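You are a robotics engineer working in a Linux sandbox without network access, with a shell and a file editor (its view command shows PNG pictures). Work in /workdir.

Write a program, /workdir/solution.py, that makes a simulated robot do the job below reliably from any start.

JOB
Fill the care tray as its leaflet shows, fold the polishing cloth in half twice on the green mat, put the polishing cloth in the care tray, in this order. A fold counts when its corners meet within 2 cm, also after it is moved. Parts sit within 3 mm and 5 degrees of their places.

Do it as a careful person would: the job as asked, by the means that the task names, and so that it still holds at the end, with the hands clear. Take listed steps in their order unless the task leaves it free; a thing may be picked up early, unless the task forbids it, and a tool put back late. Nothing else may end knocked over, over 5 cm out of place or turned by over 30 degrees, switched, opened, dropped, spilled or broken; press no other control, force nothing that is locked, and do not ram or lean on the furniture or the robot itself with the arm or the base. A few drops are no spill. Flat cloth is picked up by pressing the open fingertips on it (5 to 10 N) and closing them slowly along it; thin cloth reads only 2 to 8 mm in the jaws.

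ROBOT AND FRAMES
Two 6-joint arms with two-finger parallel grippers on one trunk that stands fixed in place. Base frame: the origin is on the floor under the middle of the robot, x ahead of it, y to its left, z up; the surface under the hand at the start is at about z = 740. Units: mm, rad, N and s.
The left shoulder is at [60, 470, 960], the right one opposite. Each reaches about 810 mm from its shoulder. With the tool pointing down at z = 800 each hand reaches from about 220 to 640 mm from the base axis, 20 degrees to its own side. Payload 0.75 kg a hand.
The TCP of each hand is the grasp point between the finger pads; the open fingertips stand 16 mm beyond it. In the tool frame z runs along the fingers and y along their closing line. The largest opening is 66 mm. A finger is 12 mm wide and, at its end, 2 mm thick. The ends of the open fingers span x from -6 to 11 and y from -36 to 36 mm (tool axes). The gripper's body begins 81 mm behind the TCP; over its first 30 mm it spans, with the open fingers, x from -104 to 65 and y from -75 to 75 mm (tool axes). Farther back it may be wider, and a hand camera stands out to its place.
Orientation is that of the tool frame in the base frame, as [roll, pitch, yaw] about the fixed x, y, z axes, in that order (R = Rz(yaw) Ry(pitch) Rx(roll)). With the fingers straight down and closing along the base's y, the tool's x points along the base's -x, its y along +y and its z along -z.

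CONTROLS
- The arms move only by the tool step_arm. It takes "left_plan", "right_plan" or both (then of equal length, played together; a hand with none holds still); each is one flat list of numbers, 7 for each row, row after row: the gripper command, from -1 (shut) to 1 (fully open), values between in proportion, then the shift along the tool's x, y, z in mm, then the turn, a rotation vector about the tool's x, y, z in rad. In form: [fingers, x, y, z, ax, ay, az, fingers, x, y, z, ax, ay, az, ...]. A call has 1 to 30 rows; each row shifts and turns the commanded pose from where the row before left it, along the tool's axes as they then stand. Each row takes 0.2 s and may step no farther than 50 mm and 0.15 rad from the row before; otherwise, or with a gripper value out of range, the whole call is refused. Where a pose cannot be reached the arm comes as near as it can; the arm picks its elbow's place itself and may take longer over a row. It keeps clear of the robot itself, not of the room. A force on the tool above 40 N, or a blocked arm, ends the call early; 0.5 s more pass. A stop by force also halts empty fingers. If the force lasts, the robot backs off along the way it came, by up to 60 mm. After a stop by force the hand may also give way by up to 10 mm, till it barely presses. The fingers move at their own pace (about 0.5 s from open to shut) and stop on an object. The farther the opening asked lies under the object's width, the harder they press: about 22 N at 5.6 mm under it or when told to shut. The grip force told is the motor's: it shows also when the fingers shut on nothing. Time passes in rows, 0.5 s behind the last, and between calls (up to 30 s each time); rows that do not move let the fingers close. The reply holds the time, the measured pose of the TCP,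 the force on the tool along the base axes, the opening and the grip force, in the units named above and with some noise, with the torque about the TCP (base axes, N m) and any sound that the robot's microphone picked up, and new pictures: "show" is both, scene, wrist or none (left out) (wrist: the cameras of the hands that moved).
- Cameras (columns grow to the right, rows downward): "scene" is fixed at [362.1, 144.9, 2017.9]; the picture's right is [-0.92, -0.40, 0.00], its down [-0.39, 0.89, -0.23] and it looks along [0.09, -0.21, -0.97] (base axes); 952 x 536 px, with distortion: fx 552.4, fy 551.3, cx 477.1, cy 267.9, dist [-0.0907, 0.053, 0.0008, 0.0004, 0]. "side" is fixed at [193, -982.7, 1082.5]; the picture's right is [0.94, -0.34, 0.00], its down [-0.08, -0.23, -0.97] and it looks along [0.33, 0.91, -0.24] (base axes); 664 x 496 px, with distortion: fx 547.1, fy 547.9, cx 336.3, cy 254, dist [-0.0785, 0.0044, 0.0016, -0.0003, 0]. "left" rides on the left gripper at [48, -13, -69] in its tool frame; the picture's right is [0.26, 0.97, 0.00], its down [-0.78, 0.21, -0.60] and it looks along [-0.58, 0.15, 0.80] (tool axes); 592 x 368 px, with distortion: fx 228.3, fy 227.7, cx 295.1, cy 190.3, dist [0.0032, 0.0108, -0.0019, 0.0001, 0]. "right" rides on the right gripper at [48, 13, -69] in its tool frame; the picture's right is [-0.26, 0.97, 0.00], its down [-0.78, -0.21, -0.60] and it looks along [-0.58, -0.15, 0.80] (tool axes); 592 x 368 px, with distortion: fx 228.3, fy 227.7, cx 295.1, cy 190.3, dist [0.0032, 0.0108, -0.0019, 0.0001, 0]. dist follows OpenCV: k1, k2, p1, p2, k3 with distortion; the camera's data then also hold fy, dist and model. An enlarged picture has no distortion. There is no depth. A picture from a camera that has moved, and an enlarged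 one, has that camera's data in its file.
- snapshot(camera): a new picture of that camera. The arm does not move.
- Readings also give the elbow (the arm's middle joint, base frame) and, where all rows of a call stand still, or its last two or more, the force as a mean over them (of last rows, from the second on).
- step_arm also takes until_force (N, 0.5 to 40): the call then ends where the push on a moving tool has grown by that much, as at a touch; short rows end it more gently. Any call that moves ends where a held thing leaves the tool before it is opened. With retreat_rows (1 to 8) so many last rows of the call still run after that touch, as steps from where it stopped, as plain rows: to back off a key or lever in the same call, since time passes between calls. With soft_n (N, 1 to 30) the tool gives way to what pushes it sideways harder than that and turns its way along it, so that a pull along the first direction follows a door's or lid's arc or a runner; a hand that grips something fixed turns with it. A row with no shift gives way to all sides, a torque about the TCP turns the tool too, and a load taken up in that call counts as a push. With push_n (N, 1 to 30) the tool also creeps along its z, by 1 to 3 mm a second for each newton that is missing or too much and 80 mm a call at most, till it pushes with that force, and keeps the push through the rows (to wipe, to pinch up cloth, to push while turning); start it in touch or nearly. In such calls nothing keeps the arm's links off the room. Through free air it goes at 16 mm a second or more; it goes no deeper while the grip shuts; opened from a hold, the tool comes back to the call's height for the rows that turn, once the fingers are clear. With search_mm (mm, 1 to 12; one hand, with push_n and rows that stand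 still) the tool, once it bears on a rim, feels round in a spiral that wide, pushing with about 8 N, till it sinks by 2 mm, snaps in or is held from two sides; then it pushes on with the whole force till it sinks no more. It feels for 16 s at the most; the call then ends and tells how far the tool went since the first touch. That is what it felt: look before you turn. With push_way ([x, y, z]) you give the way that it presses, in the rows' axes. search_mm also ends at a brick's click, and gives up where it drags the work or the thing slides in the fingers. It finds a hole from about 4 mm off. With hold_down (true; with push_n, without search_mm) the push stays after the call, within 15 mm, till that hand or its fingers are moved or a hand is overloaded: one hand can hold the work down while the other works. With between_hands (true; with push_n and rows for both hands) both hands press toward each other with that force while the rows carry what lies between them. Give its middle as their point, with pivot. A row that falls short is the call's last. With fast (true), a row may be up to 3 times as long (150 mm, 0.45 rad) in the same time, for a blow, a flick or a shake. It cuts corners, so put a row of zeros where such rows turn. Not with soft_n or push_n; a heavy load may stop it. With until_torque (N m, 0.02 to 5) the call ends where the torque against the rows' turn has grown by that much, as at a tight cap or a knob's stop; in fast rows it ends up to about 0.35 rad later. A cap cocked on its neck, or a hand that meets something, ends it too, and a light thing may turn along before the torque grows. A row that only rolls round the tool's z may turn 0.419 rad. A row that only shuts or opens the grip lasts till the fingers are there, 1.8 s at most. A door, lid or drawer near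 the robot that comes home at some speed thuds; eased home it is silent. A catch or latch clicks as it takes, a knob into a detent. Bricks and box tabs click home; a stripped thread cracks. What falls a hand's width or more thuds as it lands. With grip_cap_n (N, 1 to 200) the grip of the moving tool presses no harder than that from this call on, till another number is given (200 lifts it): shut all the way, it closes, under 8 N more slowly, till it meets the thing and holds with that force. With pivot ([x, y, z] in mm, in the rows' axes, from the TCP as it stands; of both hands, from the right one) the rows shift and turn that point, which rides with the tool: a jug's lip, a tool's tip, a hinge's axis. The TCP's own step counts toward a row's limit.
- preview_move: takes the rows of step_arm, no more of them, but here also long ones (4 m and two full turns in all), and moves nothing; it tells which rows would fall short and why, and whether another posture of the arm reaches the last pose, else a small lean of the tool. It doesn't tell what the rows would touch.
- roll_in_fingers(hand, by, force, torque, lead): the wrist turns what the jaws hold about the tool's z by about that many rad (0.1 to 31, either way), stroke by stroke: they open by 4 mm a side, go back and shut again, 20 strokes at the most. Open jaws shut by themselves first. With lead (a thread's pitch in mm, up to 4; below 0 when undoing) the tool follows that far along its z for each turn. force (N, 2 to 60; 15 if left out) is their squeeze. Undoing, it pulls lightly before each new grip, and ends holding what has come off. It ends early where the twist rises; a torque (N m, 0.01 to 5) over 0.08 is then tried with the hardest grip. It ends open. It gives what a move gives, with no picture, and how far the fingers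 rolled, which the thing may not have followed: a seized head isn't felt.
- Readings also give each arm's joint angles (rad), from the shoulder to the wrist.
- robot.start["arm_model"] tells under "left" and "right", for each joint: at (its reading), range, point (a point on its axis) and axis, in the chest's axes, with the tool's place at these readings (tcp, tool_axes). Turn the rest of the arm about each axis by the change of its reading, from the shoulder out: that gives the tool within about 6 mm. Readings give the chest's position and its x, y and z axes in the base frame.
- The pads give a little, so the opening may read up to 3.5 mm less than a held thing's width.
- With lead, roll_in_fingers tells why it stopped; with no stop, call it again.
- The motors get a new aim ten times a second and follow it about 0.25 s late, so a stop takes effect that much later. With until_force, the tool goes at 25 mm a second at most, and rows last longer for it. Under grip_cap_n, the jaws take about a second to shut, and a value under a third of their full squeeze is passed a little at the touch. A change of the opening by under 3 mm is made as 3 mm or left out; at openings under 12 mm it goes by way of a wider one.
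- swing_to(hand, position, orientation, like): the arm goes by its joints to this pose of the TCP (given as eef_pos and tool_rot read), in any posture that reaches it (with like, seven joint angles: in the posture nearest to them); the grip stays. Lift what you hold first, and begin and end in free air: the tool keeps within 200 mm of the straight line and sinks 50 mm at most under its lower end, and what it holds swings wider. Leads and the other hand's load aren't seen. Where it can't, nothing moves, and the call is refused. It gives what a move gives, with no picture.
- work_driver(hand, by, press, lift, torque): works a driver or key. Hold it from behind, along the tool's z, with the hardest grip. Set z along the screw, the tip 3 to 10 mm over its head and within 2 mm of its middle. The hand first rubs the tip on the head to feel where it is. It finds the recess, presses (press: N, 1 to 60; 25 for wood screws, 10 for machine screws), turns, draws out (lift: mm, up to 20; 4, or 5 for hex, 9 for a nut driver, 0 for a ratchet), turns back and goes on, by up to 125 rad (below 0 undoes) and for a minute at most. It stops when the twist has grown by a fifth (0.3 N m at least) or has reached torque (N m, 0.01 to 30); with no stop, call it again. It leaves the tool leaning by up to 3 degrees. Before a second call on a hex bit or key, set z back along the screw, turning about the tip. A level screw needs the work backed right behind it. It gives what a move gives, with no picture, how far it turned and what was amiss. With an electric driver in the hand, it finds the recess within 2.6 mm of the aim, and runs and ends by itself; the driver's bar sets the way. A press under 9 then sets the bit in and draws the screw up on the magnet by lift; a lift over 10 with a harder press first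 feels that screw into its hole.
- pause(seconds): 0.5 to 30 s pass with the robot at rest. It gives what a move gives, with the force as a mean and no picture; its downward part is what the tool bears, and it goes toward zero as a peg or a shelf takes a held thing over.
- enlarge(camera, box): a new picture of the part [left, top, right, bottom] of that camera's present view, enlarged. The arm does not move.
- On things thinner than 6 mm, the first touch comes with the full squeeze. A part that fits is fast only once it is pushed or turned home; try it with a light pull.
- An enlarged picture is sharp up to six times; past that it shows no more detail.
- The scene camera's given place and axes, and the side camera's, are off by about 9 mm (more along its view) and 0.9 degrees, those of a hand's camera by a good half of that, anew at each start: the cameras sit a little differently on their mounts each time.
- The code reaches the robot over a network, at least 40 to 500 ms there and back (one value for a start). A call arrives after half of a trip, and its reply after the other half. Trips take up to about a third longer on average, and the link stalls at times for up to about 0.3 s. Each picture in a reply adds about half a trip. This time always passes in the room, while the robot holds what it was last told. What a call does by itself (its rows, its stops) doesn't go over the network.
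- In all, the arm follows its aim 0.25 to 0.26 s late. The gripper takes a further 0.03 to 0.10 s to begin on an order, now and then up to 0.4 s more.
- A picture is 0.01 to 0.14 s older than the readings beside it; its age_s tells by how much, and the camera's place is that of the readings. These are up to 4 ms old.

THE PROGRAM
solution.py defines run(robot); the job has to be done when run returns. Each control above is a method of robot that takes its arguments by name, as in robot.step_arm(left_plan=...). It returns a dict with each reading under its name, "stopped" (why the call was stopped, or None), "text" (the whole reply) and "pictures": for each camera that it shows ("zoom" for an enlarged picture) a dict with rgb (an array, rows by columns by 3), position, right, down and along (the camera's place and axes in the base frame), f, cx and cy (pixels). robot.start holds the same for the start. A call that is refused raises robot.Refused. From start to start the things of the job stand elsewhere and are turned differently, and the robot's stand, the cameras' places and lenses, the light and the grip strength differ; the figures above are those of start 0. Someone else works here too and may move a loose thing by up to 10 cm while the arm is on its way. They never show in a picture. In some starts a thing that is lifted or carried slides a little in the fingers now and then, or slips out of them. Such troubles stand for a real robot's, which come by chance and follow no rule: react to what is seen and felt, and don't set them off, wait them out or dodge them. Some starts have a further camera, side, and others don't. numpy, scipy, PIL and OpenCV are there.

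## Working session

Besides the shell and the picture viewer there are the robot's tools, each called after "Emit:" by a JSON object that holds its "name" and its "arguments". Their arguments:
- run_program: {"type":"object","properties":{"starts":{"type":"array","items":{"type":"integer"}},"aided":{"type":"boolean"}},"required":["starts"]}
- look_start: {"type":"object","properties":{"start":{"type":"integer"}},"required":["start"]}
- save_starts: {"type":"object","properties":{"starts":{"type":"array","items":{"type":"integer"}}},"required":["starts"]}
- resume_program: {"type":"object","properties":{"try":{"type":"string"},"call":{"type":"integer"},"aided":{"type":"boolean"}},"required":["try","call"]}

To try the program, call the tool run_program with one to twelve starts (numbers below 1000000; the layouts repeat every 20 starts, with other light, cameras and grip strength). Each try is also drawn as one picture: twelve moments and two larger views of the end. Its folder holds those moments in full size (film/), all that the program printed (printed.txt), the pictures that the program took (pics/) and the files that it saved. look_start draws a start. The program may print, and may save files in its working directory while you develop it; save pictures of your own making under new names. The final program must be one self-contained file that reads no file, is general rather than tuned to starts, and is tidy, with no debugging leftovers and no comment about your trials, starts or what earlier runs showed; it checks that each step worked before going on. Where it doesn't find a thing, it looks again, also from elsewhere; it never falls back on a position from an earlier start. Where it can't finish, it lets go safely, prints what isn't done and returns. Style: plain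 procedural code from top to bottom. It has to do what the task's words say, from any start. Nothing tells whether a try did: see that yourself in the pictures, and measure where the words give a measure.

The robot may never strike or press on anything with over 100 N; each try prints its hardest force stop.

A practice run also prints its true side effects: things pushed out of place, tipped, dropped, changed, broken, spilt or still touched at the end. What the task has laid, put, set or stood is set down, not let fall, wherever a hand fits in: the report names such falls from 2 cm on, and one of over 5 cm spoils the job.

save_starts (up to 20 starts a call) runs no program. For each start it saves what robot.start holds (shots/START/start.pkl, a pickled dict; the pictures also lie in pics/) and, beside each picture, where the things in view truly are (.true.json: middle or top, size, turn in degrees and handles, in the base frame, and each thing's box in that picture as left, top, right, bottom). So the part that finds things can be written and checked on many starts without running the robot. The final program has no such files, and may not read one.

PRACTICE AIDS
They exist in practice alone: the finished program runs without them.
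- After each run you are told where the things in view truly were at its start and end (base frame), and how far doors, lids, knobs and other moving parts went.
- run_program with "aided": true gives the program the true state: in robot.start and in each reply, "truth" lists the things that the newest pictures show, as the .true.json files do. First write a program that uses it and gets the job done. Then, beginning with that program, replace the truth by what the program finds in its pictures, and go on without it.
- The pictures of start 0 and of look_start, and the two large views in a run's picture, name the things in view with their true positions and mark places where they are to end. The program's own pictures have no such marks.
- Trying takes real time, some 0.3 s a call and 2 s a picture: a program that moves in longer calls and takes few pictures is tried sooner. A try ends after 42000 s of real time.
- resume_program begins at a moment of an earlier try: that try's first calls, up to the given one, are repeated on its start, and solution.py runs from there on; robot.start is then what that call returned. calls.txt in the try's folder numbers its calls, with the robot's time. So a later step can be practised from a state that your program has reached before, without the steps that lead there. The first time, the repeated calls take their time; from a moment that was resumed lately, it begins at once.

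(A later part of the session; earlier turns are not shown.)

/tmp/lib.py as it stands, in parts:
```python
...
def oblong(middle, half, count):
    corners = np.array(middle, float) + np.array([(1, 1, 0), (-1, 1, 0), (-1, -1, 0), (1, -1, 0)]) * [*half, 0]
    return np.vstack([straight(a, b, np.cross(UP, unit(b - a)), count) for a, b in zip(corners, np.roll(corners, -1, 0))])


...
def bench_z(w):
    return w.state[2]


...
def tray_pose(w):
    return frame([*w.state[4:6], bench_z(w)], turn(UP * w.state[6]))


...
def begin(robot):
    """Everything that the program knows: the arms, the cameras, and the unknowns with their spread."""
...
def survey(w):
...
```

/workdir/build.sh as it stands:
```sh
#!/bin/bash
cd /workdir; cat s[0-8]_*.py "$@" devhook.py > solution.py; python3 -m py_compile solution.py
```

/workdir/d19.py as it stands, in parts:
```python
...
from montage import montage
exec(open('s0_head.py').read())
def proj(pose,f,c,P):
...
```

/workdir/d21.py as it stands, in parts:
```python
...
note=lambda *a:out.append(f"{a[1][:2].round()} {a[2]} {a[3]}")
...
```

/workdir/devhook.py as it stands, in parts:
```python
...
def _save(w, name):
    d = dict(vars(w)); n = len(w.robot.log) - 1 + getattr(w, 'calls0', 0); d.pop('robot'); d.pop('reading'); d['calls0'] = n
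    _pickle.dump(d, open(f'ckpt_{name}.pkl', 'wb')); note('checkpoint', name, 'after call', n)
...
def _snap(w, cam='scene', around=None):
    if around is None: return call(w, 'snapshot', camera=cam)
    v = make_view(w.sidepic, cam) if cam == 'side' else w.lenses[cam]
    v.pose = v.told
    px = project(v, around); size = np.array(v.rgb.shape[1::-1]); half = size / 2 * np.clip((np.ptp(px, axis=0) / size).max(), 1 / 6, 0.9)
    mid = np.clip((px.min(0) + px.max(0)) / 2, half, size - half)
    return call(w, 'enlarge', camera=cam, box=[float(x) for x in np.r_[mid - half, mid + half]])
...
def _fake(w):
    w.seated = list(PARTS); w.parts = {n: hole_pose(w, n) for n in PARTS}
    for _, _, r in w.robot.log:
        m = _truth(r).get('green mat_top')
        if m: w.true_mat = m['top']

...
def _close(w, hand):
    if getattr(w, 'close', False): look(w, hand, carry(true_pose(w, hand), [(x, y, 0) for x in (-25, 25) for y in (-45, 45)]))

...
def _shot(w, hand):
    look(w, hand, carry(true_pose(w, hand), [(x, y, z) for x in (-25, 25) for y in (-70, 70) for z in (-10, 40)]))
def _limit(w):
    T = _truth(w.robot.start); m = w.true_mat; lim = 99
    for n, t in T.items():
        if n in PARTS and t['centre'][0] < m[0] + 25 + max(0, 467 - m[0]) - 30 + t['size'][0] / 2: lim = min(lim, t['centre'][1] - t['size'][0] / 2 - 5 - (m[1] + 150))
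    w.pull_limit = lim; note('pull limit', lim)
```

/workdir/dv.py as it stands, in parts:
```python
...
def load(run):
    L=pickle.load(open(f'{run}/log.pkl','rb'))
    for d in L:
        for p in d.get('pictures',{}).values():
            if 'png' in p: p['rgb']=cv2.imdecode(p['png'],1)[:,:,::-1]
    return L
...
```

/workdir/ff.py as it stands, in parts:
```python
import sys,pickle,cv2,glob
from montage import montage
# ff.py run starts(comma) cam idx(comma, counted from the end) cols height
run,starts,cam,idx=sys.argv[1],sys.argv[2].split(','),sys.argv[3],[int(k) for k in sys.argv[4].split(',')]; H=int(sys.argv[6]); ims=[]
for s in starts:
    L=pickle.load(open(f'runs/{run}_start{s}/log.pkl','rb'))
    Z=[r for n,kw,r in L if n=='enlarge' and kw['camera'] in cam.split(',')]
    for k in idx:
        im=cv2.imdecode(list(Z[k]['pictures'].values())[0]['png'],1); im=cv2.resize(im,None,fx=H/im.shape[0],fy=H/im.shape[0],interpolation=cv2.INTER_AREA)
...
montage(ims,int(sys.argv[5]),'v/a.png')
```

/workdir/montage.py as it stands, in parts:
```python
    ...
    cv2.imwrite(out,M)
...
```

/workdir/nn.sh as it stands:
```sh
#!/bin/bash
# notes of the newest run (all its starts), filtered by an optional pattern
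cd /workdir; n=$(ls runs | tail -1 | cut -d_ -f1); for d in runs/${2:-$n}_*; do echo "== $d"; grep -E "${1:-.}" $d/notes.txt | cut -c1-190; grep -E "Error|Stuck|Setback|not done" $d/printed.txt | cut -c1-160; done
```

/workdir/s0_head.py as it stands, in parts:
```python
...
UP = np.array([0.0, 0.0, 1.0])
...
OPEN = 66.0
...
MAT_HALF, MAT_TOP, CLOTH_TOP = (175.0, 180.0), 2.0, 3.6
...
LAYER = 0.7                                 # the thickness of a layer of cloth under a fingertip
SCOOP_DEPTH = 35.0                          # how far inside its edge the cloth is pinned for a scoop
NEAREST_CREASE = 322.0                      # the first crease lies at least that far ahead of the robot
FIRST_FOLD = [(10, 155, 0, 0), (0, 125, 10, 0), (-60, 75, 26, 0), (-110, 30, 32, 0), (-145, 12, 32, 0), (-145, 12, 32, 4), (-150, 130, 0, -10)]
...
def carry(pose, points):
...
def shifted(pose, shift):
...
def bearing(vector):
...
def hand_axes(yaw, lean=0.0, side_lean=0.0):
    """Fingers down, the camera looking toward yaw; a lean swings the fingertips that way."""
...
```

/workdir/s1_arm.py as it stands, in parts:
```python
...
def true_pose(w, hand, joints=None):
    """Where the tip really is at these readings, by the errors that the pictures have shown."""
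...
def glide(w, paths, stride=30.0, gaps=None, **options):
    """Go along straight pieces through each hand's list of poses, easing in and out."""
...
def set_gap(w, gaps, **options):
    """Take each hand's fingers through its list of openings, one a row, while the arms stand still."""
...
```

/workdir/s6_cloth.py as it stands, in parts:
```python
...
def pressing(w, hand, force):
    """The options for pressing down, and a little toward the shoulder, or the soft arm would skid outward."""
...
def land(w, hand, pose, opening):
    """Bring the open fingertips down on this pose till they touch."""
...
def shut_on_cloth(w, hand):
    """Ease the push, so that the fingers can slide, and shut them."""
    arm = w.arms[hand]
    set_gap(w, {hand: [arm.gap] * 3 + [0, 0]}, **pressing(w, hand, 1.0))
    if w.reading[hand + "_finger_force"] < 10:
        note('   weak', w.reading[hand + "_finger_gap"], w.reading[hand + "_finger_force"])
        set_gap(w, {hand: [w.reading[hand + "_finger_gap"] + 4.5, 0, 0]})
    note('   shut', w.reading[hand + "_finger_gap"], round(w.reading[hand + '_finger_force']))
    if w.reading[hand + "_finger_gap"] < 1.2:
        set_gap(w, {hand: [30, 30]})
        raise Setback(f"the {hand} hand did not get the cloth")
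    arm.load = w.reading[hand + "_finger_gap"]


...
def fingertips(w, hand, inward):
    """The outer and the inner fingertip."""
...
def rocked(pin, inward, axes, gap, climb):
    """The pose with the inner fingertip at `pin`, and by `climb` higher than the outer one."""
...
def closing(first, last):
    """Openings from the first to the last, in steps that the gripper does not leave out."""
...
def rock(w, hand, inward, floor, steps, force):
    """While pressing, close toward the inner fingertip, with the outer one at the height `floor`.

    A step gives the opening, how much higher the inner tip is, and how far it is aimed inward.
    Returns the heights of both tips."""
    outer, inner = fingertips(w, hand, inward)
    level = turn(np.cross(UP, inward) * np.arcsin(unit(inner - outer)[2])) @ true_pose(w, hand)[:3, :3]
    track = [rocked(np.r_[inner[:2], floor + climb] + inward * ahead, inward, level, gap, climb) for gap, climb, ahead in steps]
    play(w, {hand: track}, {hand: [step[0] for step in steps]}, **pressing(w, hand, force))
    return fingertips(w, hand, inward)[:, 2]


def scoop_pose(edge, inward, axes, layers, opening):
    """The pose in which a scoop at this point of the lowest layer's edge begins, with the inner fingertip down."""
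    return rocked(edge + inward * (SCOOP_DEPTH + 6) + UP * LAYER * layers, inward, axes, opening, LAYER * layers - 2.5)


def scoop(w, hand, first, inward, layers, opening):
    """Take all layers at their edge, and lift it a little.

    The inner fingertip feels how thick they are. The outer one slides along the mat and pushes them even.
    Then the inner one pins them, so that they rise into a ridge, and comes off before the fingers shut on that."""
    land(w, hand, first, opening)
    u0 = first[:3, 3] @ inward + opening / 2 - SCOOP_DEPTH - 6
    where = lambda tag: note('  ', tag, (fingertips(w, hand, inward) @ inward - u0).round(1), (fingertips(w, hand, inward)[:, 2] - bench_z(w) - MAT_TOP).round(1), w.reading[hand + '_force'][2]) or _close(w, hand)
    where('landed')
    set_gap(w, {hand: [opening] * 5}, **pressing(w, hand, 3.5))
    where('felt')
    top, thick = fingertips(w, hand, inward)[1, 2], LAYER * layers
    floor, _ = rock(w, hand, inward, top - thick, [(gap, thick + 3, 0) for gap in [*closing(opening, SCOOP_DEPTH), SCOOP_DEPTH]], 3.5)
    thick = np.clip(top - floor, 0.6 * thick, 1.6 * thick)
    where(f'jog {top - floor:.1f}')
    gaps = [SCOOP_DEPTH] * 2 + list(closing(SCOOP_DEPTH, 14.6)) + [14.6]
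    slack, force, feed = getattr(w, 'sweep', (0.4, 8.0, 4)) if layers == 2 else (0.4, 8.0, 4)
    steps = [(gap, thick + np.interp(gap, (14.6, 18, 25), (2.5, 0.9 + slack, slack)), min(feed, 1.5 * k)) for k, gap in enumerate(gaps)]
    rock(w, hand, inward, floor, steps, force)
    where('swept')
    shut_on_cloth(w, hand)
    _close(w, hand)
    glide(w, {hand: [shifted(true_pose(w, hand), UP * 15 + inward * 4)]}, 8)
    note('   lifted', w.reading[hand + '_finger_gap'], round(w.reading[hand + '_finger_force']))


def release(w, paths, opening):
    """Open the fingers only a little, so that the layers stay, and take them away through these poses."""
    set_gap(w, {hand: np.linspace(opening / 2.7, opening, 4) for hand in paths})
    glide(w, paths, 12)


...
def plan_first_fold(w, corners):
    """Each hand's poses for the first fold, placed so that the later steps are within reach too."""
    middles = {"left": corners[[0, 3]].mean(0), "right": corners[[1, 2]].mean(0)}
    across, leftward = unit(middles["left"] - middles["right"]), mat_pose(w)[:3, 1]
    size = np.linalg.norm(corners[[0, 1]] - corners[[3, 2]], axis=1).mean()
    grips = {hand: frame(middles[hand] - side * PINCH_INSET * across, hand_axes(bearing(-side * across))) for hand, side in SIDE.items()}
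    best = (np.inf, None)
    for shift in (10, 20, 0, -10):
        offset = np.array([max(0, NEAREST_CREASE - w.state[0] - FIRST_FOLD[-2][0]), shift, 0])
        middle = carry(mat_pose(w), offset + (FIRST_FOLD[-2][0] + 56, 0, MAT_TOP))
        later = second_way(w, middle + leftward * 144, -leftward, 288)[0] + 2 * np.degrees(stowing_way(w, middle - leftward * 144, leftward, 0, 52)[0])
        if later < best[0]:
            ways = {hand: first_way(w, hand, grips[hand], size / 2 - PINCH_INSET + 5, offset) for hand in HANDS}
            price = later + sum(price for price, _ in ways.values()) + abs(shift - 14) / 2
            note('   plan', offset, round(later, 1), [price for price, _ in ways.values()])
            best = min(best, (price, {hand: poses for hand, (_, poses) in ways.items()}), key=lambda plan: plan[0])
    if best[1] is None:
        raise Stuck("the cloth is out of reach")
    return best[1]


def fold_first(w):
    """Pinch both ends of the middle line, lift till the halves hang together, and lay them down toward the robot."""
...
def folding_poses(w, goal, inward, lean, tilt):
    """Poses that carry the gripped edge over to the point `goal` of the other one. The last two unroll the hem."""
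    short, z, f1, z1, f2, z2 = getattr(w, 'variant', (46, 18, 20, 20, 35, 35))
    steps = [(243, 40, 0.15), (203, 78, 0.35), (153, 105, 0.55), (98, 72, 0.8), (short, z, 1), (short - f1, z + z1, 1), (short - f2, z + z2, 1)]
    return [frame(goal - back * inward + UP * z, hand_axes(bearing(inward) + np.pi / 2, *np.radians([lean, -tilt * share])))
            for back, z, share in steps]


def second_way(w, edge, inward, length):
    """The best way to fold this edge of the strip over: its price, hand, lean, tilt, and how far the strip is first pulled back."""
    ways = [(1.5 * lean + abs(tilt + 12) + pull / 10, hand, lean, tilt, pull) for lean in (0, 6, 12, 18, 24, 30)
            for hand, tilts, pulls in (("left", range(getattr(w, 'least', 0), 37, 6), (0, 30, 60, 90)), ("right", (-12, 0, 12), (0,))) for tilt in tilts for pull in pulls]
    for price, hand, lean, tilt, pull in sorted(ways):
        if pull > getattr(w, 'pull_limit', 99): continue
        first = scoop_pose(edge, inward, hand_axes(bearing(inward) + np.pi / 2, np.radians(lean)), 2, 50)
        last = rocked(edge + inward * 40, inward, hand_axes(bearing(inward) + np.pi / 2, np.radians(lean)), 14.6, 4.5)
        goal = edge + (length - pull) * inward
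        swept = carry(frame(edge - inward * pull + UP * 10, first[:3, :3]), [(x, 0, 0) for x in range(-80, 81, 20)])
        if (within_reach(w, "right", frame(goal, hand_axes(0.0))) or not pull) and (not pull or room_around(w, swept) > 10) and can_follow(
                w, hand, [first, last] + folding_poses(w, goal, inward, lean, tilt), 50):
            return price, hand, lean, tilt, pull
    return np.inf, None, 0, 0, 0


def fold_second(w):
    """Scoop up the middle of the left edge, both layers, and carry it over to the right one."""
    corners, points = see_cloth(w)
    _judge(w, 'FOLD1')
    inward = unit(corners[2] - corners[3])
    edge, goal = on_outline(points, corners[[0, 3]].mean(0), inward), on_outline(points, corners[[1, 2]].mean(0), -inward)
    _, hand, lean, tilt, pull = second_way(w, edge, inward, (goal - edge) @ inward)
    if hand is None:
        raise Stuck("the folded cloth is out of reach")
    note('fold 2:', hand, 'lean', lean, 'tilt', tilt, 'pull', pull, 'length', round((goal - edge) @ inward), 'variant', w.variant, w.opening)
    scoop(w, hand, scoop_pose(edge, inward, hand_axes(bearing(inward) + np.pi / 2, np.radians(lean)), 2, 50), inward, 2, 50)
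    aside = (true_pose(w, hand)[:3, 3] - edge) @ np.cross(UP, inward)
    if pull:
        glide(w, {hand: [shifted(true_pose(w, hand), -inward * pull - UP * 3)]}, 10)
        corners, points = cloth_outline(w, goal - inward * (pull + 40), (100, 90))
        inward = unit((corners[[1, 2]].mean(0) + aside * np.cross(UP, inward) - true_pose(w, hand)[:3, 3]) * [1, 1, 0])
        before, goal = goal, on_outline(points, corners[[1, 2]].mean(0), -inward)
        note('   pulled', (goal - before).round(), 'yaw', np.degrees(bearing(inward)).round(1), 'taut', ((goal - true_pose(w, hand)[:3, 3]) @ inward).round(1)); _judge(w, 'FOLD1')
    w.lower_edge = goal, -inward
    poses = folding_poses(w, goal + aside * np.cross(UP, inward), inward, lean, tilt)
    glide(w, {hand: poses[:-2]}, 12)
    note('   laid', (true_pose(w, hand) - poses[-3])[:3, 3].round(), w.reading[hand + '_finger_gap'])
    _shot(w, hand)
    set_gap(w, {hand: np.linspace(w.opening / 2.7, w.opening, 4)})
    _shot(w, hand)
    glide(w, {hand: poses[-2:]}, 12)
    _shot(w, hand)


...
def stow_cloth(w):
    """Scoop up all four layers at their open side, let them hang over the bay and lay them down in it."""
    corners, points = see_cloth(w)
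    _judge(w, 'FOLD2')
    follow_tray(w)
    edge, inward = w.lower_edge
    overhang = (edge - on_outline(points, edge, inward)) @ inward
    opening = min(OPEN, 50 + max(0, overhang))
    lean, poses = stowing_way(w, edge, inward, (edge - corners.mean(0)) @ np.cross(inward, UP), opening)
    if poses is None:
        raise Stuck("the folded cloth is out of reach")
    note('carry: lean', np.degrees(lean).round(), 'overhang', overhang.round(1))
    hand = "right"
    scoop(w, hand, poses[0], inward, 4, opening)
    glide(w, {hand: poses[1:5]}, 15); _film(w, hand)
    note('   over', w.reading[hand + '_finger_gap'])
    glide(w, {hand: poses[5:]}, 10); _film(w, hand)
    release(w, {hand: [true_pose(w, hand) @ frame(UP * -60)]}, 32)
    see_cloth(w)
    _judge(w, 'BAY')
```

View /workdir/v/a.png

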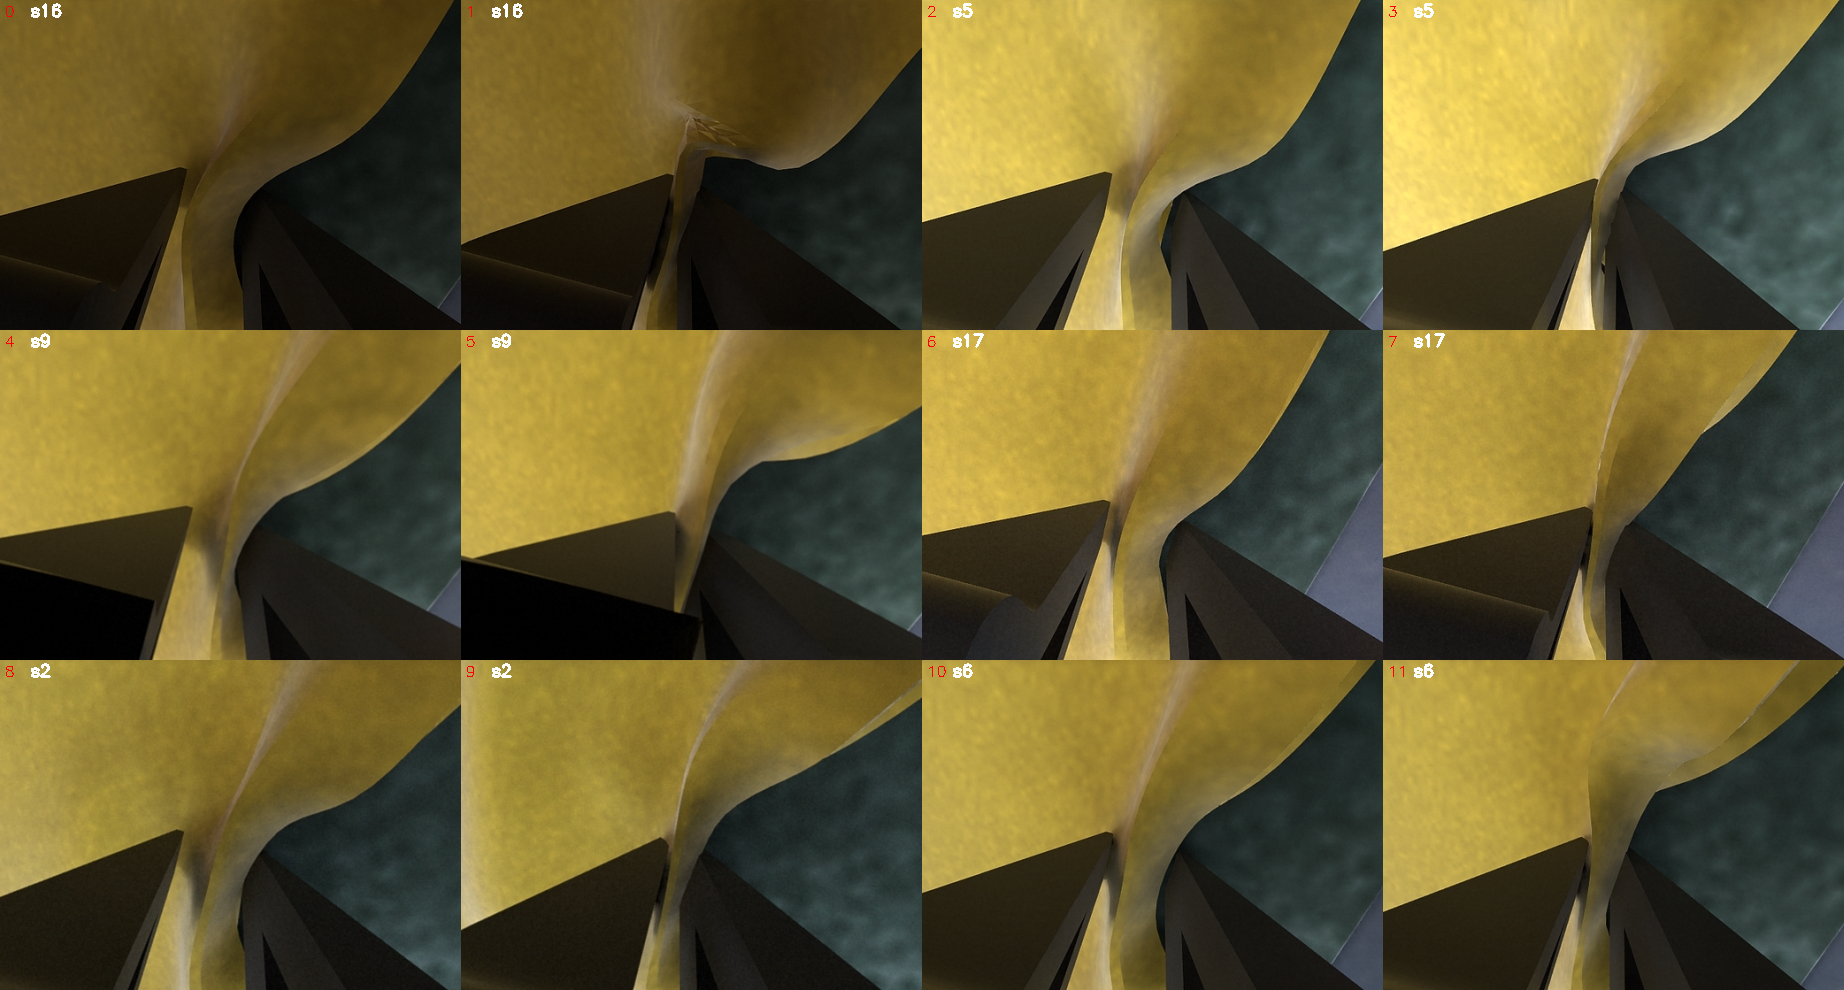

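```bash
cd /workdir; ./nn.sh 'fold 2:|FOLD2|BAY|pulled|laid|carry|hull' 072 | cut -c1-150
```

```text
== runs/072_start0
fold 2: right lean 12 tilt -12 pull 0 length 289 variant (46, 18, 20, 20, 35, 35) 32
   laid [ 1. -2.  2.] 3.9
FOLD2 worst 13 from FR: NR [0, 0, -1] NL [-3, 8, 9] FL [-4, -4, 5] top 762.0
carry: lean 0.0 overhang 0.2
BAY worst 19 from FR: NR [-2, 6, -2] NL [9, 17, 3] FL [3, 0, 3] top 766.0
   hull in bay [[-73.0, 62.0], [-66.0, -80.0], [66.0, -80.0], [71.0, 63.0]]
== runs/072_start1
fold 2: right lean 18 tilt -12 pull 0 length 290 variant (46, 18, 20, 20, 35, 35) 32
   laid [ 1. -1. -0.] 4.0
FOLD2 worst 23 from FR: NR [0, -3, -2] NL [3, 13, 14] FL [0, 3, 4] top 761.0
carry: lean 0.0 overhang -0.7
BAY worst 18 from FR: NR [-3, 0, -1] NL [8, 12, 7] FL [5, 7, 5] top 769.0
   hull in bay [[-76.0, 68.0], [-70.0, -75.0], [65.0, -74.0], [68.0, 68.0]]
== runs/072_start10
fold 2: left lean 0 tilt 6 pull 60 length 289 variant (48, 16, 30, 14, 50, 40) 32
   pulled [ 8. 59.  0.] yaw -88.6 taut 256.0
   laid [-0.  0.  0.] 2.5
FOLD2 worst 26 from FR: NR [-3, -9, -1] NL [-11, 13, 10] FL [-4, -6, 9] top 775.0
carry: lean 0.0 overhang -2.4
BAY worst 18 from FR: NR [-9, -7, -2] NL [-4, 8, 7] FL [-2, -9, 6] top 767.0
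   hull in bay [[-80.0, 69.0], [-72.0, -71.0], [65.0, -71.0], [62.0, 72.0]]
== runs/072_start13
fold 2: left lean 0 tilt 18 pull 90 length 289 variant (46, 18, 20, 20, 35, 35) 32
   pulled [-13.  84.   0.] yaw -90.7 taut 267.1
   laid [-0.  2. -2.] 2.4
FOLD2 worst 65 from FR: NR [-1, -7, -3] NL [-11, 49, 29] FL [1, -5, 9] top 775.0
carry: lean 0.0 overhang -1.5
BAY worst 24 from FR: NR [-7, -3, -1] NL [3, 13, 14] FL [6, -7, 6] top 768.0
   hull in bay [[-79.0, 72.0], [-75.0, -64.0], [68.0, -66.0], [62.0, 81.0]]
== runs/072_start15
fold 2: left lean 0 tilt 12 pull 60 length 289 variant (48, 16, 30, 14, 50, 40) 20
   pulled [-0. 51.  0.] yaw -90.1 taut 253.8
   laid [-0.  1. -2.] 3.0
FOLD2 worst 20 from FR: NR [-1, -8, -1] NL [-14, 5, 8] FL [-10, -12, 11] top 771.0
carry: lean 0.0 overhang -1.8
BAY worst 19 from FR: NR [-2, -4, 0] NL [-10, 1, 7] FL [-9, -15, 7] top 767.0
   hull in bay [[-69.0, 69.0], [-60.0, -72.0], [65.0, -80.0], [73.0, 69.0]]
== runs/072_start16
fold 2: left lean 0 tilt 24 pull 60 length 290 variant (48, 16, 30, 14, 50, 40) 32
   pulled [ 7. 53.  0.] yaw -85.3 taut 261.3
   laid [ 0.  3. -4.] 2.7
FOLD2 worst 54 from FR: NR [-9, -14, -1] NL [-31, 24, 30] FL [-8, -10, 10] top 781.0
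carry: lean 0.0 overhang -2.2
BAY worst 153 from FR: NR [-10, -3, -2] NL [31, 135, 22] FL [-17, -10, 20] top 787.0
   hull in bay [[-67.0, -66.0], [73.0, -61.0], [87.0, 96.0], [-72.0, 74.0]]
== runs/072_start17
fold 2: left lean 0 tilt 18 pull 60 length 287 variant (48, 16, 30, 14, 50, 40) 20
   pulled [-8. 54.  0.] yaw -91.4 taut 262.8
   laid [ 2.  3. -2.] 4.6
FOLD2 worst 18 from FR: NR [0, -1, -2] NL [-1, 12, 11] FL [1, 7, 5] top 761.0
carry: lean 0.0 overhang -1.8
BAY worst 18 from FR: NR [-3, 1, -2] NL [8, 13, 6] FL [7, 9, 4] top 766.0
   hull in bay [[-73.0, 70.0], [-65.0, -73.0], [61.0, -74.0], [72.0, 68.0]]
== runs/072_start18
fold 2: left lean 0 tilt 18 pull 60 length 290 variant (48, 16, 30, 14, 50, 40) 32
   pulled [-5. 53.  0.] yaw -88.1 taut 252.5
   laid [ 2.  6. -6.] 4.1
FOLD2 worst 20 from FR: NR [-1, -3, -1] NL [4, 13, 10] FL [3, -1, 4] top 761.0
carry: lean 0.0 overhang -4.1
BAY worst 26 from FR: NR [-12, -10, 0] NL [7, 7, 5] FL [5, 0, 3] top 764.0
   hull in bay [[-74.0, 70.0], [-64.0, -71.0], [76.0, -64.0], [70.0, 68.0]]
== runs/072_start2
fold 2: left lean 0 tilt 12 pull 60 length 288 variant (46, 18, 20, 20, 35, 35) 32
   pulled [-5. 53.  0.] yaw -90.8 taut 262.1
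   laid [-0.  3. -2.] 4.6
FOLD2 worst 16 from FR: NR [0, -2, -2] NL [-2, 9, 10] FL [-1, 3, 5] top 760.0
carry: lean 0.0 overhang -1.3
BAY worst 9 from FR: NR [-4, 3, -2] NL [2, 6, 4] FL [2, 2, 3] top 761.0
   hull in bay [[-70.0, -73.0], [64.0, -77.0], [75.0, 64.0], [-69.0, 71.0]]
== runs/072_start5
fold 2: left lean 0 tilt 18 pull 60 length 290 variant (48, 16, 30, 14, 50, 40) 32
   pulled [-0. 38.  0.] yaw -88.7 taut 270.4
   laid [ 3.  2. -3.] 9.3
FOLD2 worst 199 from FR: NR [-1, -8, -2] NL [23, 189, 1] FL [-19, 4, 7] top 779.0
carry: lean 0.0 overhang -0.9
BAY worst 198 from FR: NR [-3, -1, -1] NL [1, 197, 1] FL [-18, 11, 14] top 783.0
   hull in bay [[-87.0, 73.0], [-69.0, -80.0], [64.0, -67.0], [68.0, 130.0]]
== runs/072_start8
fold 2: left lean 0 tilt 0 pull 30 length 289 variant (46, 18, 20, 20, 35, 35) 32
   pulled [-0. 12.  0.] yaw -89.4 taut 262.2
   laid [ 0.  1. -1.] 4.3
FOLD2 worst 10 from FR: NR [-1, -4, -2] NL [-5, 1, 6] FL [-7, -6, 2] top 760.0
carry: lean 0.0 overhang -1.2
BAY worst 11 from FR: NR [-3, -1, 0] NL [0, 7, 7] FL [-2, 3, 5] top 770.0
   hull in bay [[-80.0, 67.0], [-67.0, -77.0], [66.0, -72.0], [62.0, 70.0]]
== runs/072_start9
fold 2: left lean 0 tilt 18 pull 60 length 288 variant (46, 18, 20, 20, 35, 35) 32
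   pulled [-2. 39.  0.] yaw -91.0 taut 262.9
   laid [ 2.  4. -4.] 4.7
FOLD2 worst 16 from FR: NR [-1, -3, -1] NL [-5, 6, 11] FL [-5, -2, 4] top 761.0
carry: lean 0.0 overhang -2.0
BAY worst 17 from FR: NR [-7, 2, -2] NL [6, 10, 5] FL [5, 6, 3] top 767.0
   hull in bay [[-66.0, -73.0], [57.0, -78.0], [74.0, 65.0], [-69.0, 70.0]]
```

```bash
cd /workdir && ls runs/073_start12 runs/031_start8; cat runs/073_start12/printed.txt | cut -c1-200 | tail -12; cat runs/073_start12/notes.txt | tail -22 | cut -c1-170; grep -il "slip\|slid" runs/*/printed.txt runs/*/calls.txt | head -30
```

```text
runs/031_start8:
calls.txt
ckpt_oil_bottle.pkl
ckpt_polish_tin.pkl
ckpt_survey.pkl
ckpt_wax_brush.pkl
film
film.png
log.pkl
notes.txt
pics
printed.txt
solution.py

runs/073_start12:
calls.txt
ckpt_survey.pkl
film
film.png
log.pkl
notes.txt
pics
printed.txt
solution.py
  File "solution.py", line 1640, in fold_first
    glide(w, {hand: [shifted(true_pose(w, hand), UP * 90), ways[hand][1]] for hand in HANDS}, 15)
    ~~~~~^^^^^^^^^^^^^^^^^^^^^^^^^^^^^^^^^^^^^^^^^^^^^^^^^^^^^^^^^^^^^^^^^^^^^^^^^^^^^^^^^^^^^^^^
  File "solution.py", line 342, in glide
    return play(w, tracks, gaps, **options)
  File "solution.py", line 318, in play
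    check_grip(w, hand)
    ~~~~~~~~~~^^^^^^^^^
  File "solution.py", line 296, in check_grip
    raise Setback(f"the {name or 'cloth'} slipped out of the {hand} hand")
<run_path>.Setback: the cloth slipped out of the left hand
cpu 4.4
checkpoint survey after call 50
   cloth [[-149, 121], [-131, -154], [155, -122], [140, 134]] area 777
   plan [ 0 10  0] 33.0 [8, 8]
   plan [ 0 20  0] 27.0 [8, 8]
   plan [0 0 0] 33.0 [8, 8]
   plan [  0 -10   0] 39.0 [8, 16]
   shut 7.9 12
   !! 61 stopped in row 11 (right hand): the held thing left the tool; the commanded pose is now the measured one
   shut 2.2 23
runs/037_start12/printed.txt
runs/045_start12/printed.txt
runs/073_start12/printed.txt
```

```bash
cd /workdir && cp s6_cloth.py old_s6_073.txt && python3 - <<'EOF'
import re
s=open('s6_cloth.py').read()
a=s.index('def scoop_pose'); b=s.index('def release')
s=s[:a]+'''def scoop_pose(edge, inward, axes, layers, opening):
    """The pose in which a scoop at this point of the lowest layer's edge begins, with the inner fingertip down."""
    return rocked(edge + inward * (SCOOP_DEPTH + 6) + UP * LAYER * layers, inward, axes, opening, LAYER * layers - 2.5)


def scoop(w, hand, edge, inward, axes, layers, opening):
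    """Take all layers at their edge, and lift it a little.

    The inner fingertip feels how thick they are. The outer one slides along the mat and pushes them even.
    Then the inner one pins them, so that they rise into a ridge, and comes off before the fingers shut on that."""
    land(w, hand, scoop_pose(edge, inward, axes, layers, opening), opening)
    where = lambda tag: note('  ', tag, ((fingertips(w, hand, inward) - edge) @ inward).round(1), (fingertips(w, hand, inward)[:, 2] - bench_z(w) - MAT_TOP).round(1), w.reading[hand + '_force'][2]) or _close(w, hand)
    set_gap(w, {hand: [opening] * 5}, **pressing(w, hand, 3.5))
    where('felt')
    top, thick = fingertips(w, hand, inward)[1, 2], LAYER * layers
    floor = rock(w, hand, inward, top - thick, [(gap, thick + 4.5, 0) for gap in [*closing(opening, SCOOP_DEPTH), SCOOP_DEPTH]], 3.5)
    thick = np.clip(top - floor, 0.6 * thick, 1.6 * thick)
    where(f'jog {top - floor:.1f}')
    lack = (edge - fingertips(w, hand, inward)[0]) @ inward + 4
    if lack > 2.5:
        floor = rock(w, hand, inward, floor, [(SCOOP_DEPTH, thick + 4.5, lack + 1)] * 2, 3.5)
        where('more')
    gaps = [SCOOP_DEPTH] * 2 + list(closing(SCOOP_DEPTH, 14.6)) + [14.6]
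    slack = 0.3 * layers - 0.8
    rock(w, hand, inward, floor, [(gap, thick + np.interp(gap, (14.6, 18, 25), (2.5, 0.9 + slack, slack)), np.clip(1.5 * k - 1.5, 0, 3))
                                  for k, gap in enumerate(gaps)], 9.0)
    where('swept')
    shut_on_cloth(w, hand)
    _close(w, hand)
    glide(w, {hand: [shifted(true_pose(w, hand), UP * 15 + inward * 4)]}, 8)
    note('   lifted', w.reading[hand + '_finger_gap'], round(w.reading[hand + '_finger_force']))


'''+s[b:]
s=s.replace('''    Returns the heights of both tips."""''','''    Returns the height at which the outer tip ends."""''').replace("    return fingertips(w, hand, inward)[:, 2]\n","    return fingertips(w, hand, inward)[0, 2]\n")
s=s.replace("scoop(w, hand, scoop_pose(edge, inward, hand_axes(bearing(inward) + np.pi / 2, np.radians(lean)), 2, 50), inward, 2, 50)","scoop(w, hand, edge, inward, hand_axes(bearing(inward) + np.pi / 2, np.radians(lean)), 2, SCOOP_OPENING)")
s=s.replace("np.radians(lean)), 2, 50)","np.radians(lean)), 2, SCOOP_OPENING)").replace("opening = min(OPEN, 50 + max(0, overhang))","opening = min(OPEN, SCOOP_OPENING + max(0, overhang))").replace("leftward, 0, 52)","leftward, 0, SCOOP_OPENING + 2)")
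s=s.replace("scoop(w, hand, poses[0], inward, 4, opening)","scoop(w, hand, edge, inward, hand_axes(bearing(inward) - np.pi / 2, lean), 4, opening)")
s=s.replace("short, z, f1, z1, f2, z2 = getattr(w, 'variant', (46, 18, 20, 20, 35, 35))\n    steps = [(243, 40, 0.15), (203, 78, 0.35), (153, 105, 0.55), (98, 72, 0.8), (short, z, 1), (short - f1, z + z1, 1), (short - f2, z + z2, 1)]",
 "steps = [(243, 40, 0.15), (203, 78, 0.35), (153, 105, 0.55), (98, 72, 0.8), (43, 18, 1), (23, 38, 1), (8, 53, 1)]")
s=s.replace(", 'variant', w.variant, w.opening)",")").replace("np.linspace(w.opening / 2.7, w.opening, 4)","np.linspace(12, 32, 4)").replace("    _shot(w, hand)\n","")
s=s.replace("folding_poses(w, goal + aside * np.cross(UP, inward), inward, lean, tilt)","folding_poses(w, goal + (aside - 5) * np.cross(UP, inward), inward, lean, tilt)")
s=s.replace('''    if w.reading[hand + "_finger_force"] < 10:''','''    if w.reading[hand + "_finger_force"] < 15:''')
open('s6_cloth.py','w').write(s)
h=open('s0_head.py').read()
h=h.replace("SCOOP_DEPTH = 35.0                          # how far inside its edge the cloth is pinned for a scoop\n","SCOOP_DEPTH = 38.5                          # how far inside its edge the cloth is pinned for a scoop\nSCOOP_OPENING = 53.0\n")
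open('s0_head.py','w').write(h)
EOF
cat > q12.py <<'EOF'
def run(robot):
    w = begin(robot)
    survey(w); _fake(w); _limit(w); _save(w, 'survey')
    fold_first(w); _save(w, 'fold1')
    w.close = True
    fold_second(w); _save(w, 'fold2')
    w.close = False
    stow_cloth(w)
    _snap(w, 'scene', carry(tray_pose(w), oblong((56, 0, 20), (110, 110), 2)[:, 0]))
EOF
./build.sh q12.py; cat d21.py; python3 d21.py 2>&1 | tail -30
```

```text
import pickle,glob,numpy as np,time
np.set_printoptions(precision=2,suppress=True,linewidth=200)
src=''.join(open(f).read() for f in sorted(glob.glob('s[0-8]_*.py'))); exec(src)
out=[]
note=lambda *a:out.append(f"{a[1][:2].round()} {a[2]} {a[3]}")
w=SimpleNamespace(**pickle.load(open('runs/063_start8/ckpt_survey.pkl','rb')))
print(np.abs(hand_axes(.3)@turn([0,.2,0])-hand_axes(.3,.2)).max(), np.abs(hand_axes(.3)@turn([0,-.2,0])-hand_axes(.3,.2)).max())
for mx,my,dy in [(520,-115,0),(470,-115,-30),(520,-65,0),(470,-65,36),(520,-15,-30),(470,-15,0),(420,-15,0),(470,35,0),(520,35,40),(420,35,0),(470,85,0),(520,85,40)]:
    w.state[[0,1,3]]=mx,my,0; w.state[4:7]=mx,my-305,0; w.parts={n:hole_pose(w,n) for n in PARTS}; w.parts['stand']=frame((mx+30,my+275,740))
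    C=carry(mat_pose(w),np.array([(-147,123,3.6),(-130,-154,3.6),(156,-122,3.6),(141,133,3.6)])+(0,dy,0)); out.clear(); t=time.time()
    try: ways=plan_first_fold(w,C); r=((ways['left'][5]+ways['right'][5])[1,3]/2-my).round()
    except Stuck: r='STUCK'
    print(mx,my,r,round(time.time()-t,1),' | '.join(out))
0.39733866159012243 0.0
520 -115 -10.0 2.5 [  0 -10] 48.0 [32, 32]
470 -115 -10.0 1.9 [ 0 10] 48.0 [8, 24] | [ 0 20] 57.0 [8, 24] | [0 0] 39.0 [8, 24] | [  0 -10] 18.0 [8, 24]
520 -65 10.0 2.3 [ 0 10] 51.0 [8, 16] | [ 0 20] 51.0 [8, 16] | [0 0] 57.0 [0, 24] | [  0 -10] 66.0 [8, 24]
470 -65 20.0 1.7 [ 0 10] 45.0 [0, 16] | [ 0 20] 39.0 [0, 16] | [0 0] 45.0 [0, 16] | [  0 -10] 51.0 [0, 16]
520 -15 10.0 1.6 [ 0 10] 39.0 [8, 16] | [ 0 20] 39.0 [16, 8] | [0 0] 45.0 [8, 16] | [  0 -10] 45.0 [8, 16]
470 -15 20.0 1.0 [ 0 10] 33.0 [8, 8] | [ 0 20] 27.0 [8, 8] | [0 0] 33.0 [8, 8] | [  0 -10] 33.0 [8, 16]
420 -15 10.0 1.1 [47. 10.] 39.0 [8, 8] | [47. 20.] 39.0 [8, 8] | [47.  0.] 36.0 [8, 8] | [ 47. -10.] 42.0 [8, 16]
470 35 20.0 0.7 [ 0 10] 21.0 [16, 0] | [ 0 20] 18.0 [16, 0] | [0 0] 21.0 [16, 8] | [  0 -10] 21.0 [16, 8]
520 35 10.0 1.2 [ 0 10] 27.0 [16, 16] | [ 0 20] 30.0 [16, 16] | [0 0] 27.0 [16, 16] | [  0 -10] 33.0 [16, 16]
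420 35 20.0 0.9 [47. 10.] 27.0 [16, 8] | [47. 20.] 21.0 [16, 8] | [47.  0.] 24.0 [16, 8] | [ 47. -10.] 24.0 [16, 16]
470 85 10.0 0.8 [ 0 10] 15.0 [24, 0] | [ 0 20] 15.0 [24, 0] | [0 0] 15.0 [24, 0] | [  0 -10] 18.0 [16, 0]
520 85 10.0 1.7 [ 0 10] 21.0 [24, 40] | [ 0 20] 21.0 [24, 40] | [0 0] 27.0 [24, 40] | [  0 -10] 24.0 [24, 40]
```

Emit:
{"name": "run_program", "arguments": {"starts": [105], "aided": true}}

```text
start 105: the program ran to its end; ended at 288 s after 118 calls; force stops 0; side effects: none; picture: runs/074_start105/film.png
truly, at the start (base frame, mm): polish tin middle [612.0, 318.0, 758.0], turned -7.0 degrees; oil bottle middle [294.0, 393.0, 784.0], turned -30.0 degrees; wax brush middle [376.0, 255.0, 781.0], turned -67.0 degrees; beech touch up pen middle [450.0, 220.0, 792.0], turned -90.0 degrees; white touch up pen middle [450.0, 300.0, 792.0], turned -90.0 degrees; beech filler stick middle [528.0, 281.0, 770.0], turned -44.0 degrees; white filler stick middle [427.0, 367.0, 770.0], turned -178.0 degrees; polishing cloth middle [425.0, -5.0, 744.0], its own corners [[283.0, 133.0, 743.0], [280.0, -144.0, 743.0], [566.0, -134.0, 743.0], [571.0, 122.0, 743.0]], 93% lying open; green mat top [420.0, -15.0, 742.0], turned -90.0 degrees; care tray top [476.0, -320.0, 744.0], turned -90.0 degrees; care tray middle [420.0, -320.0, 755.0], turned -90.0 degrees
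truly, at the end (base frame, mm): polish tin middle [612.0, 318.0, 758.0], turned -7.0 degrees; oil bottle middle [294.0, 393.0, 784.0], turned -30.0 degrees; wax brush middle [381.0, 302.0, 752.0], turned -10.0 degrees; beech touch up pen middle [450.0, 220.0, 792.0], turned -90.0 degrees; white touch up pen middle [450.0, 300.0, 792.0], turned -90.0 degrees; beech filler stick middle [528.0, 281.0, 770.0], turned -44.0 degrees; white filler stick middle [427.0, 367.0, 770.0], turned -178.0 degrees; polishing cloth middle [471.0, -311.0, 754.0], its own corners [[525.0, -384.0, 771.0], [557.0, -223.0, 753.0], [534.0, -397.0, 745.0], [528.0, -407.0, 747.0]], 31% lying open; green mat top [420.0, -15.0, 742.0], turned -90.0 degrees; care tray top [476.0, -320.0, 744.0], turned -90.0 degrees; riser side middle [315.0, -630.0, 780.0], turned 90.0 degrees; riser divider middle [385.0, -630.0, 780.0], turned 90.0 degrees; riser side middle [455.0, -630.0, 780.0], turned 90.0 degrees; small drawer box middle [520.0, 580.0, 762.0], turned -90.0 degrees; care tray middle [420.0, -320.0, 755.0], turned -90.0 degrees; riser back middle [615.0, -710.0, 780.0], turned -90.0 degrees
cpu 6.4
```

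```bash
cd /workdir; ./nn.sh
```

```text
== runs/074_start105
pull limit 71.5
checkpoint survey after call 50
   cloth [[-137, 148], [-138, -131], [145, -121], [152, 135]] area 775
   plan [44.87 10.    0.  ] 36.0 [8, 8]
   plan [44.87 20.    0.  ] 30.0 [8, 8]
   plan [44.87  0.    0.  ] 36.0 [8, 8]
   plan [ 44.87 -10.     0.  ] 42.0 [8, 16]
   weak 2.6 5.3
   shut 2.2 26
   shut 1.9 33
   hang 239.3 [2.2, 26.5, 1.9, 32.9]
   HANG near, far [128, 121, 134, 132]
checkpoint fold1 after call 73
   cloth [[-104, 171], [-119, -113], [24, -123], [24, 166]] area 398
FOLD1 gaps 23 4 [-23, -3, 0] [0, -3, -2] top 766.0
fold 2: left lean 0 tilt 12 pull 60 length 287
   felt [-9.7 43.1] [2.9 2. ] 5.2
   jog 0.9 [ 1.9 40.2] [1.3 7. ] 14.1
   swept [27.3 41. ] [1.3 4.6] 17.1
   shut 3.2 33
   lifted 3.2 33
   cloth [[-115, 64], [-117, -65], [21, -76], [19, 63]] area 193
   pulled [-1. 47.  0.] yaw -90.6 taut 256.4
FOLD1 gaps 19 13 [-15, -11, 0] [-4, -12, -1] top 767.0
   laid [ 0.  5. -2.] 3.2
checkpoint fold2 after call 96
   cloth [[-118, 75], [-126, -60], [21, -71], [22, 62]] area 214
FOLD2 worst 44 from FR: NR [-3, -9, -1] NL [-34, 4, 27] FL [-22, -24, 5] top 772.0
carry: lean 0.0 overhang 1.7
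   felt [-7.9 46.8] [3.  3.8] 5.6
   jog 2.3 [ 4.  43.1] [1.5 8.6] 13.5
   !! 108 stopped in row 15 (right hand): the held thing left the tool; the commanded pose is now the measured one
   swept [30.  43.6] [1.6 6.6] 3.9
   shut 9.6 31
   lifted 9.6 31
   over 9.6
   cloth [[-25, -247], [-21, -383], [106, -392], [136, -210]] area 240
BAY worst 186 from FR: NR [21, 174, 8] NL [-9, 13, 26] FL [-6, -10, 2] top 796.0
   hull in bay [[-77.0, -76.0], [52.0, -86.0], [81.0, 98.0], [-82.0, 61.0]]
```

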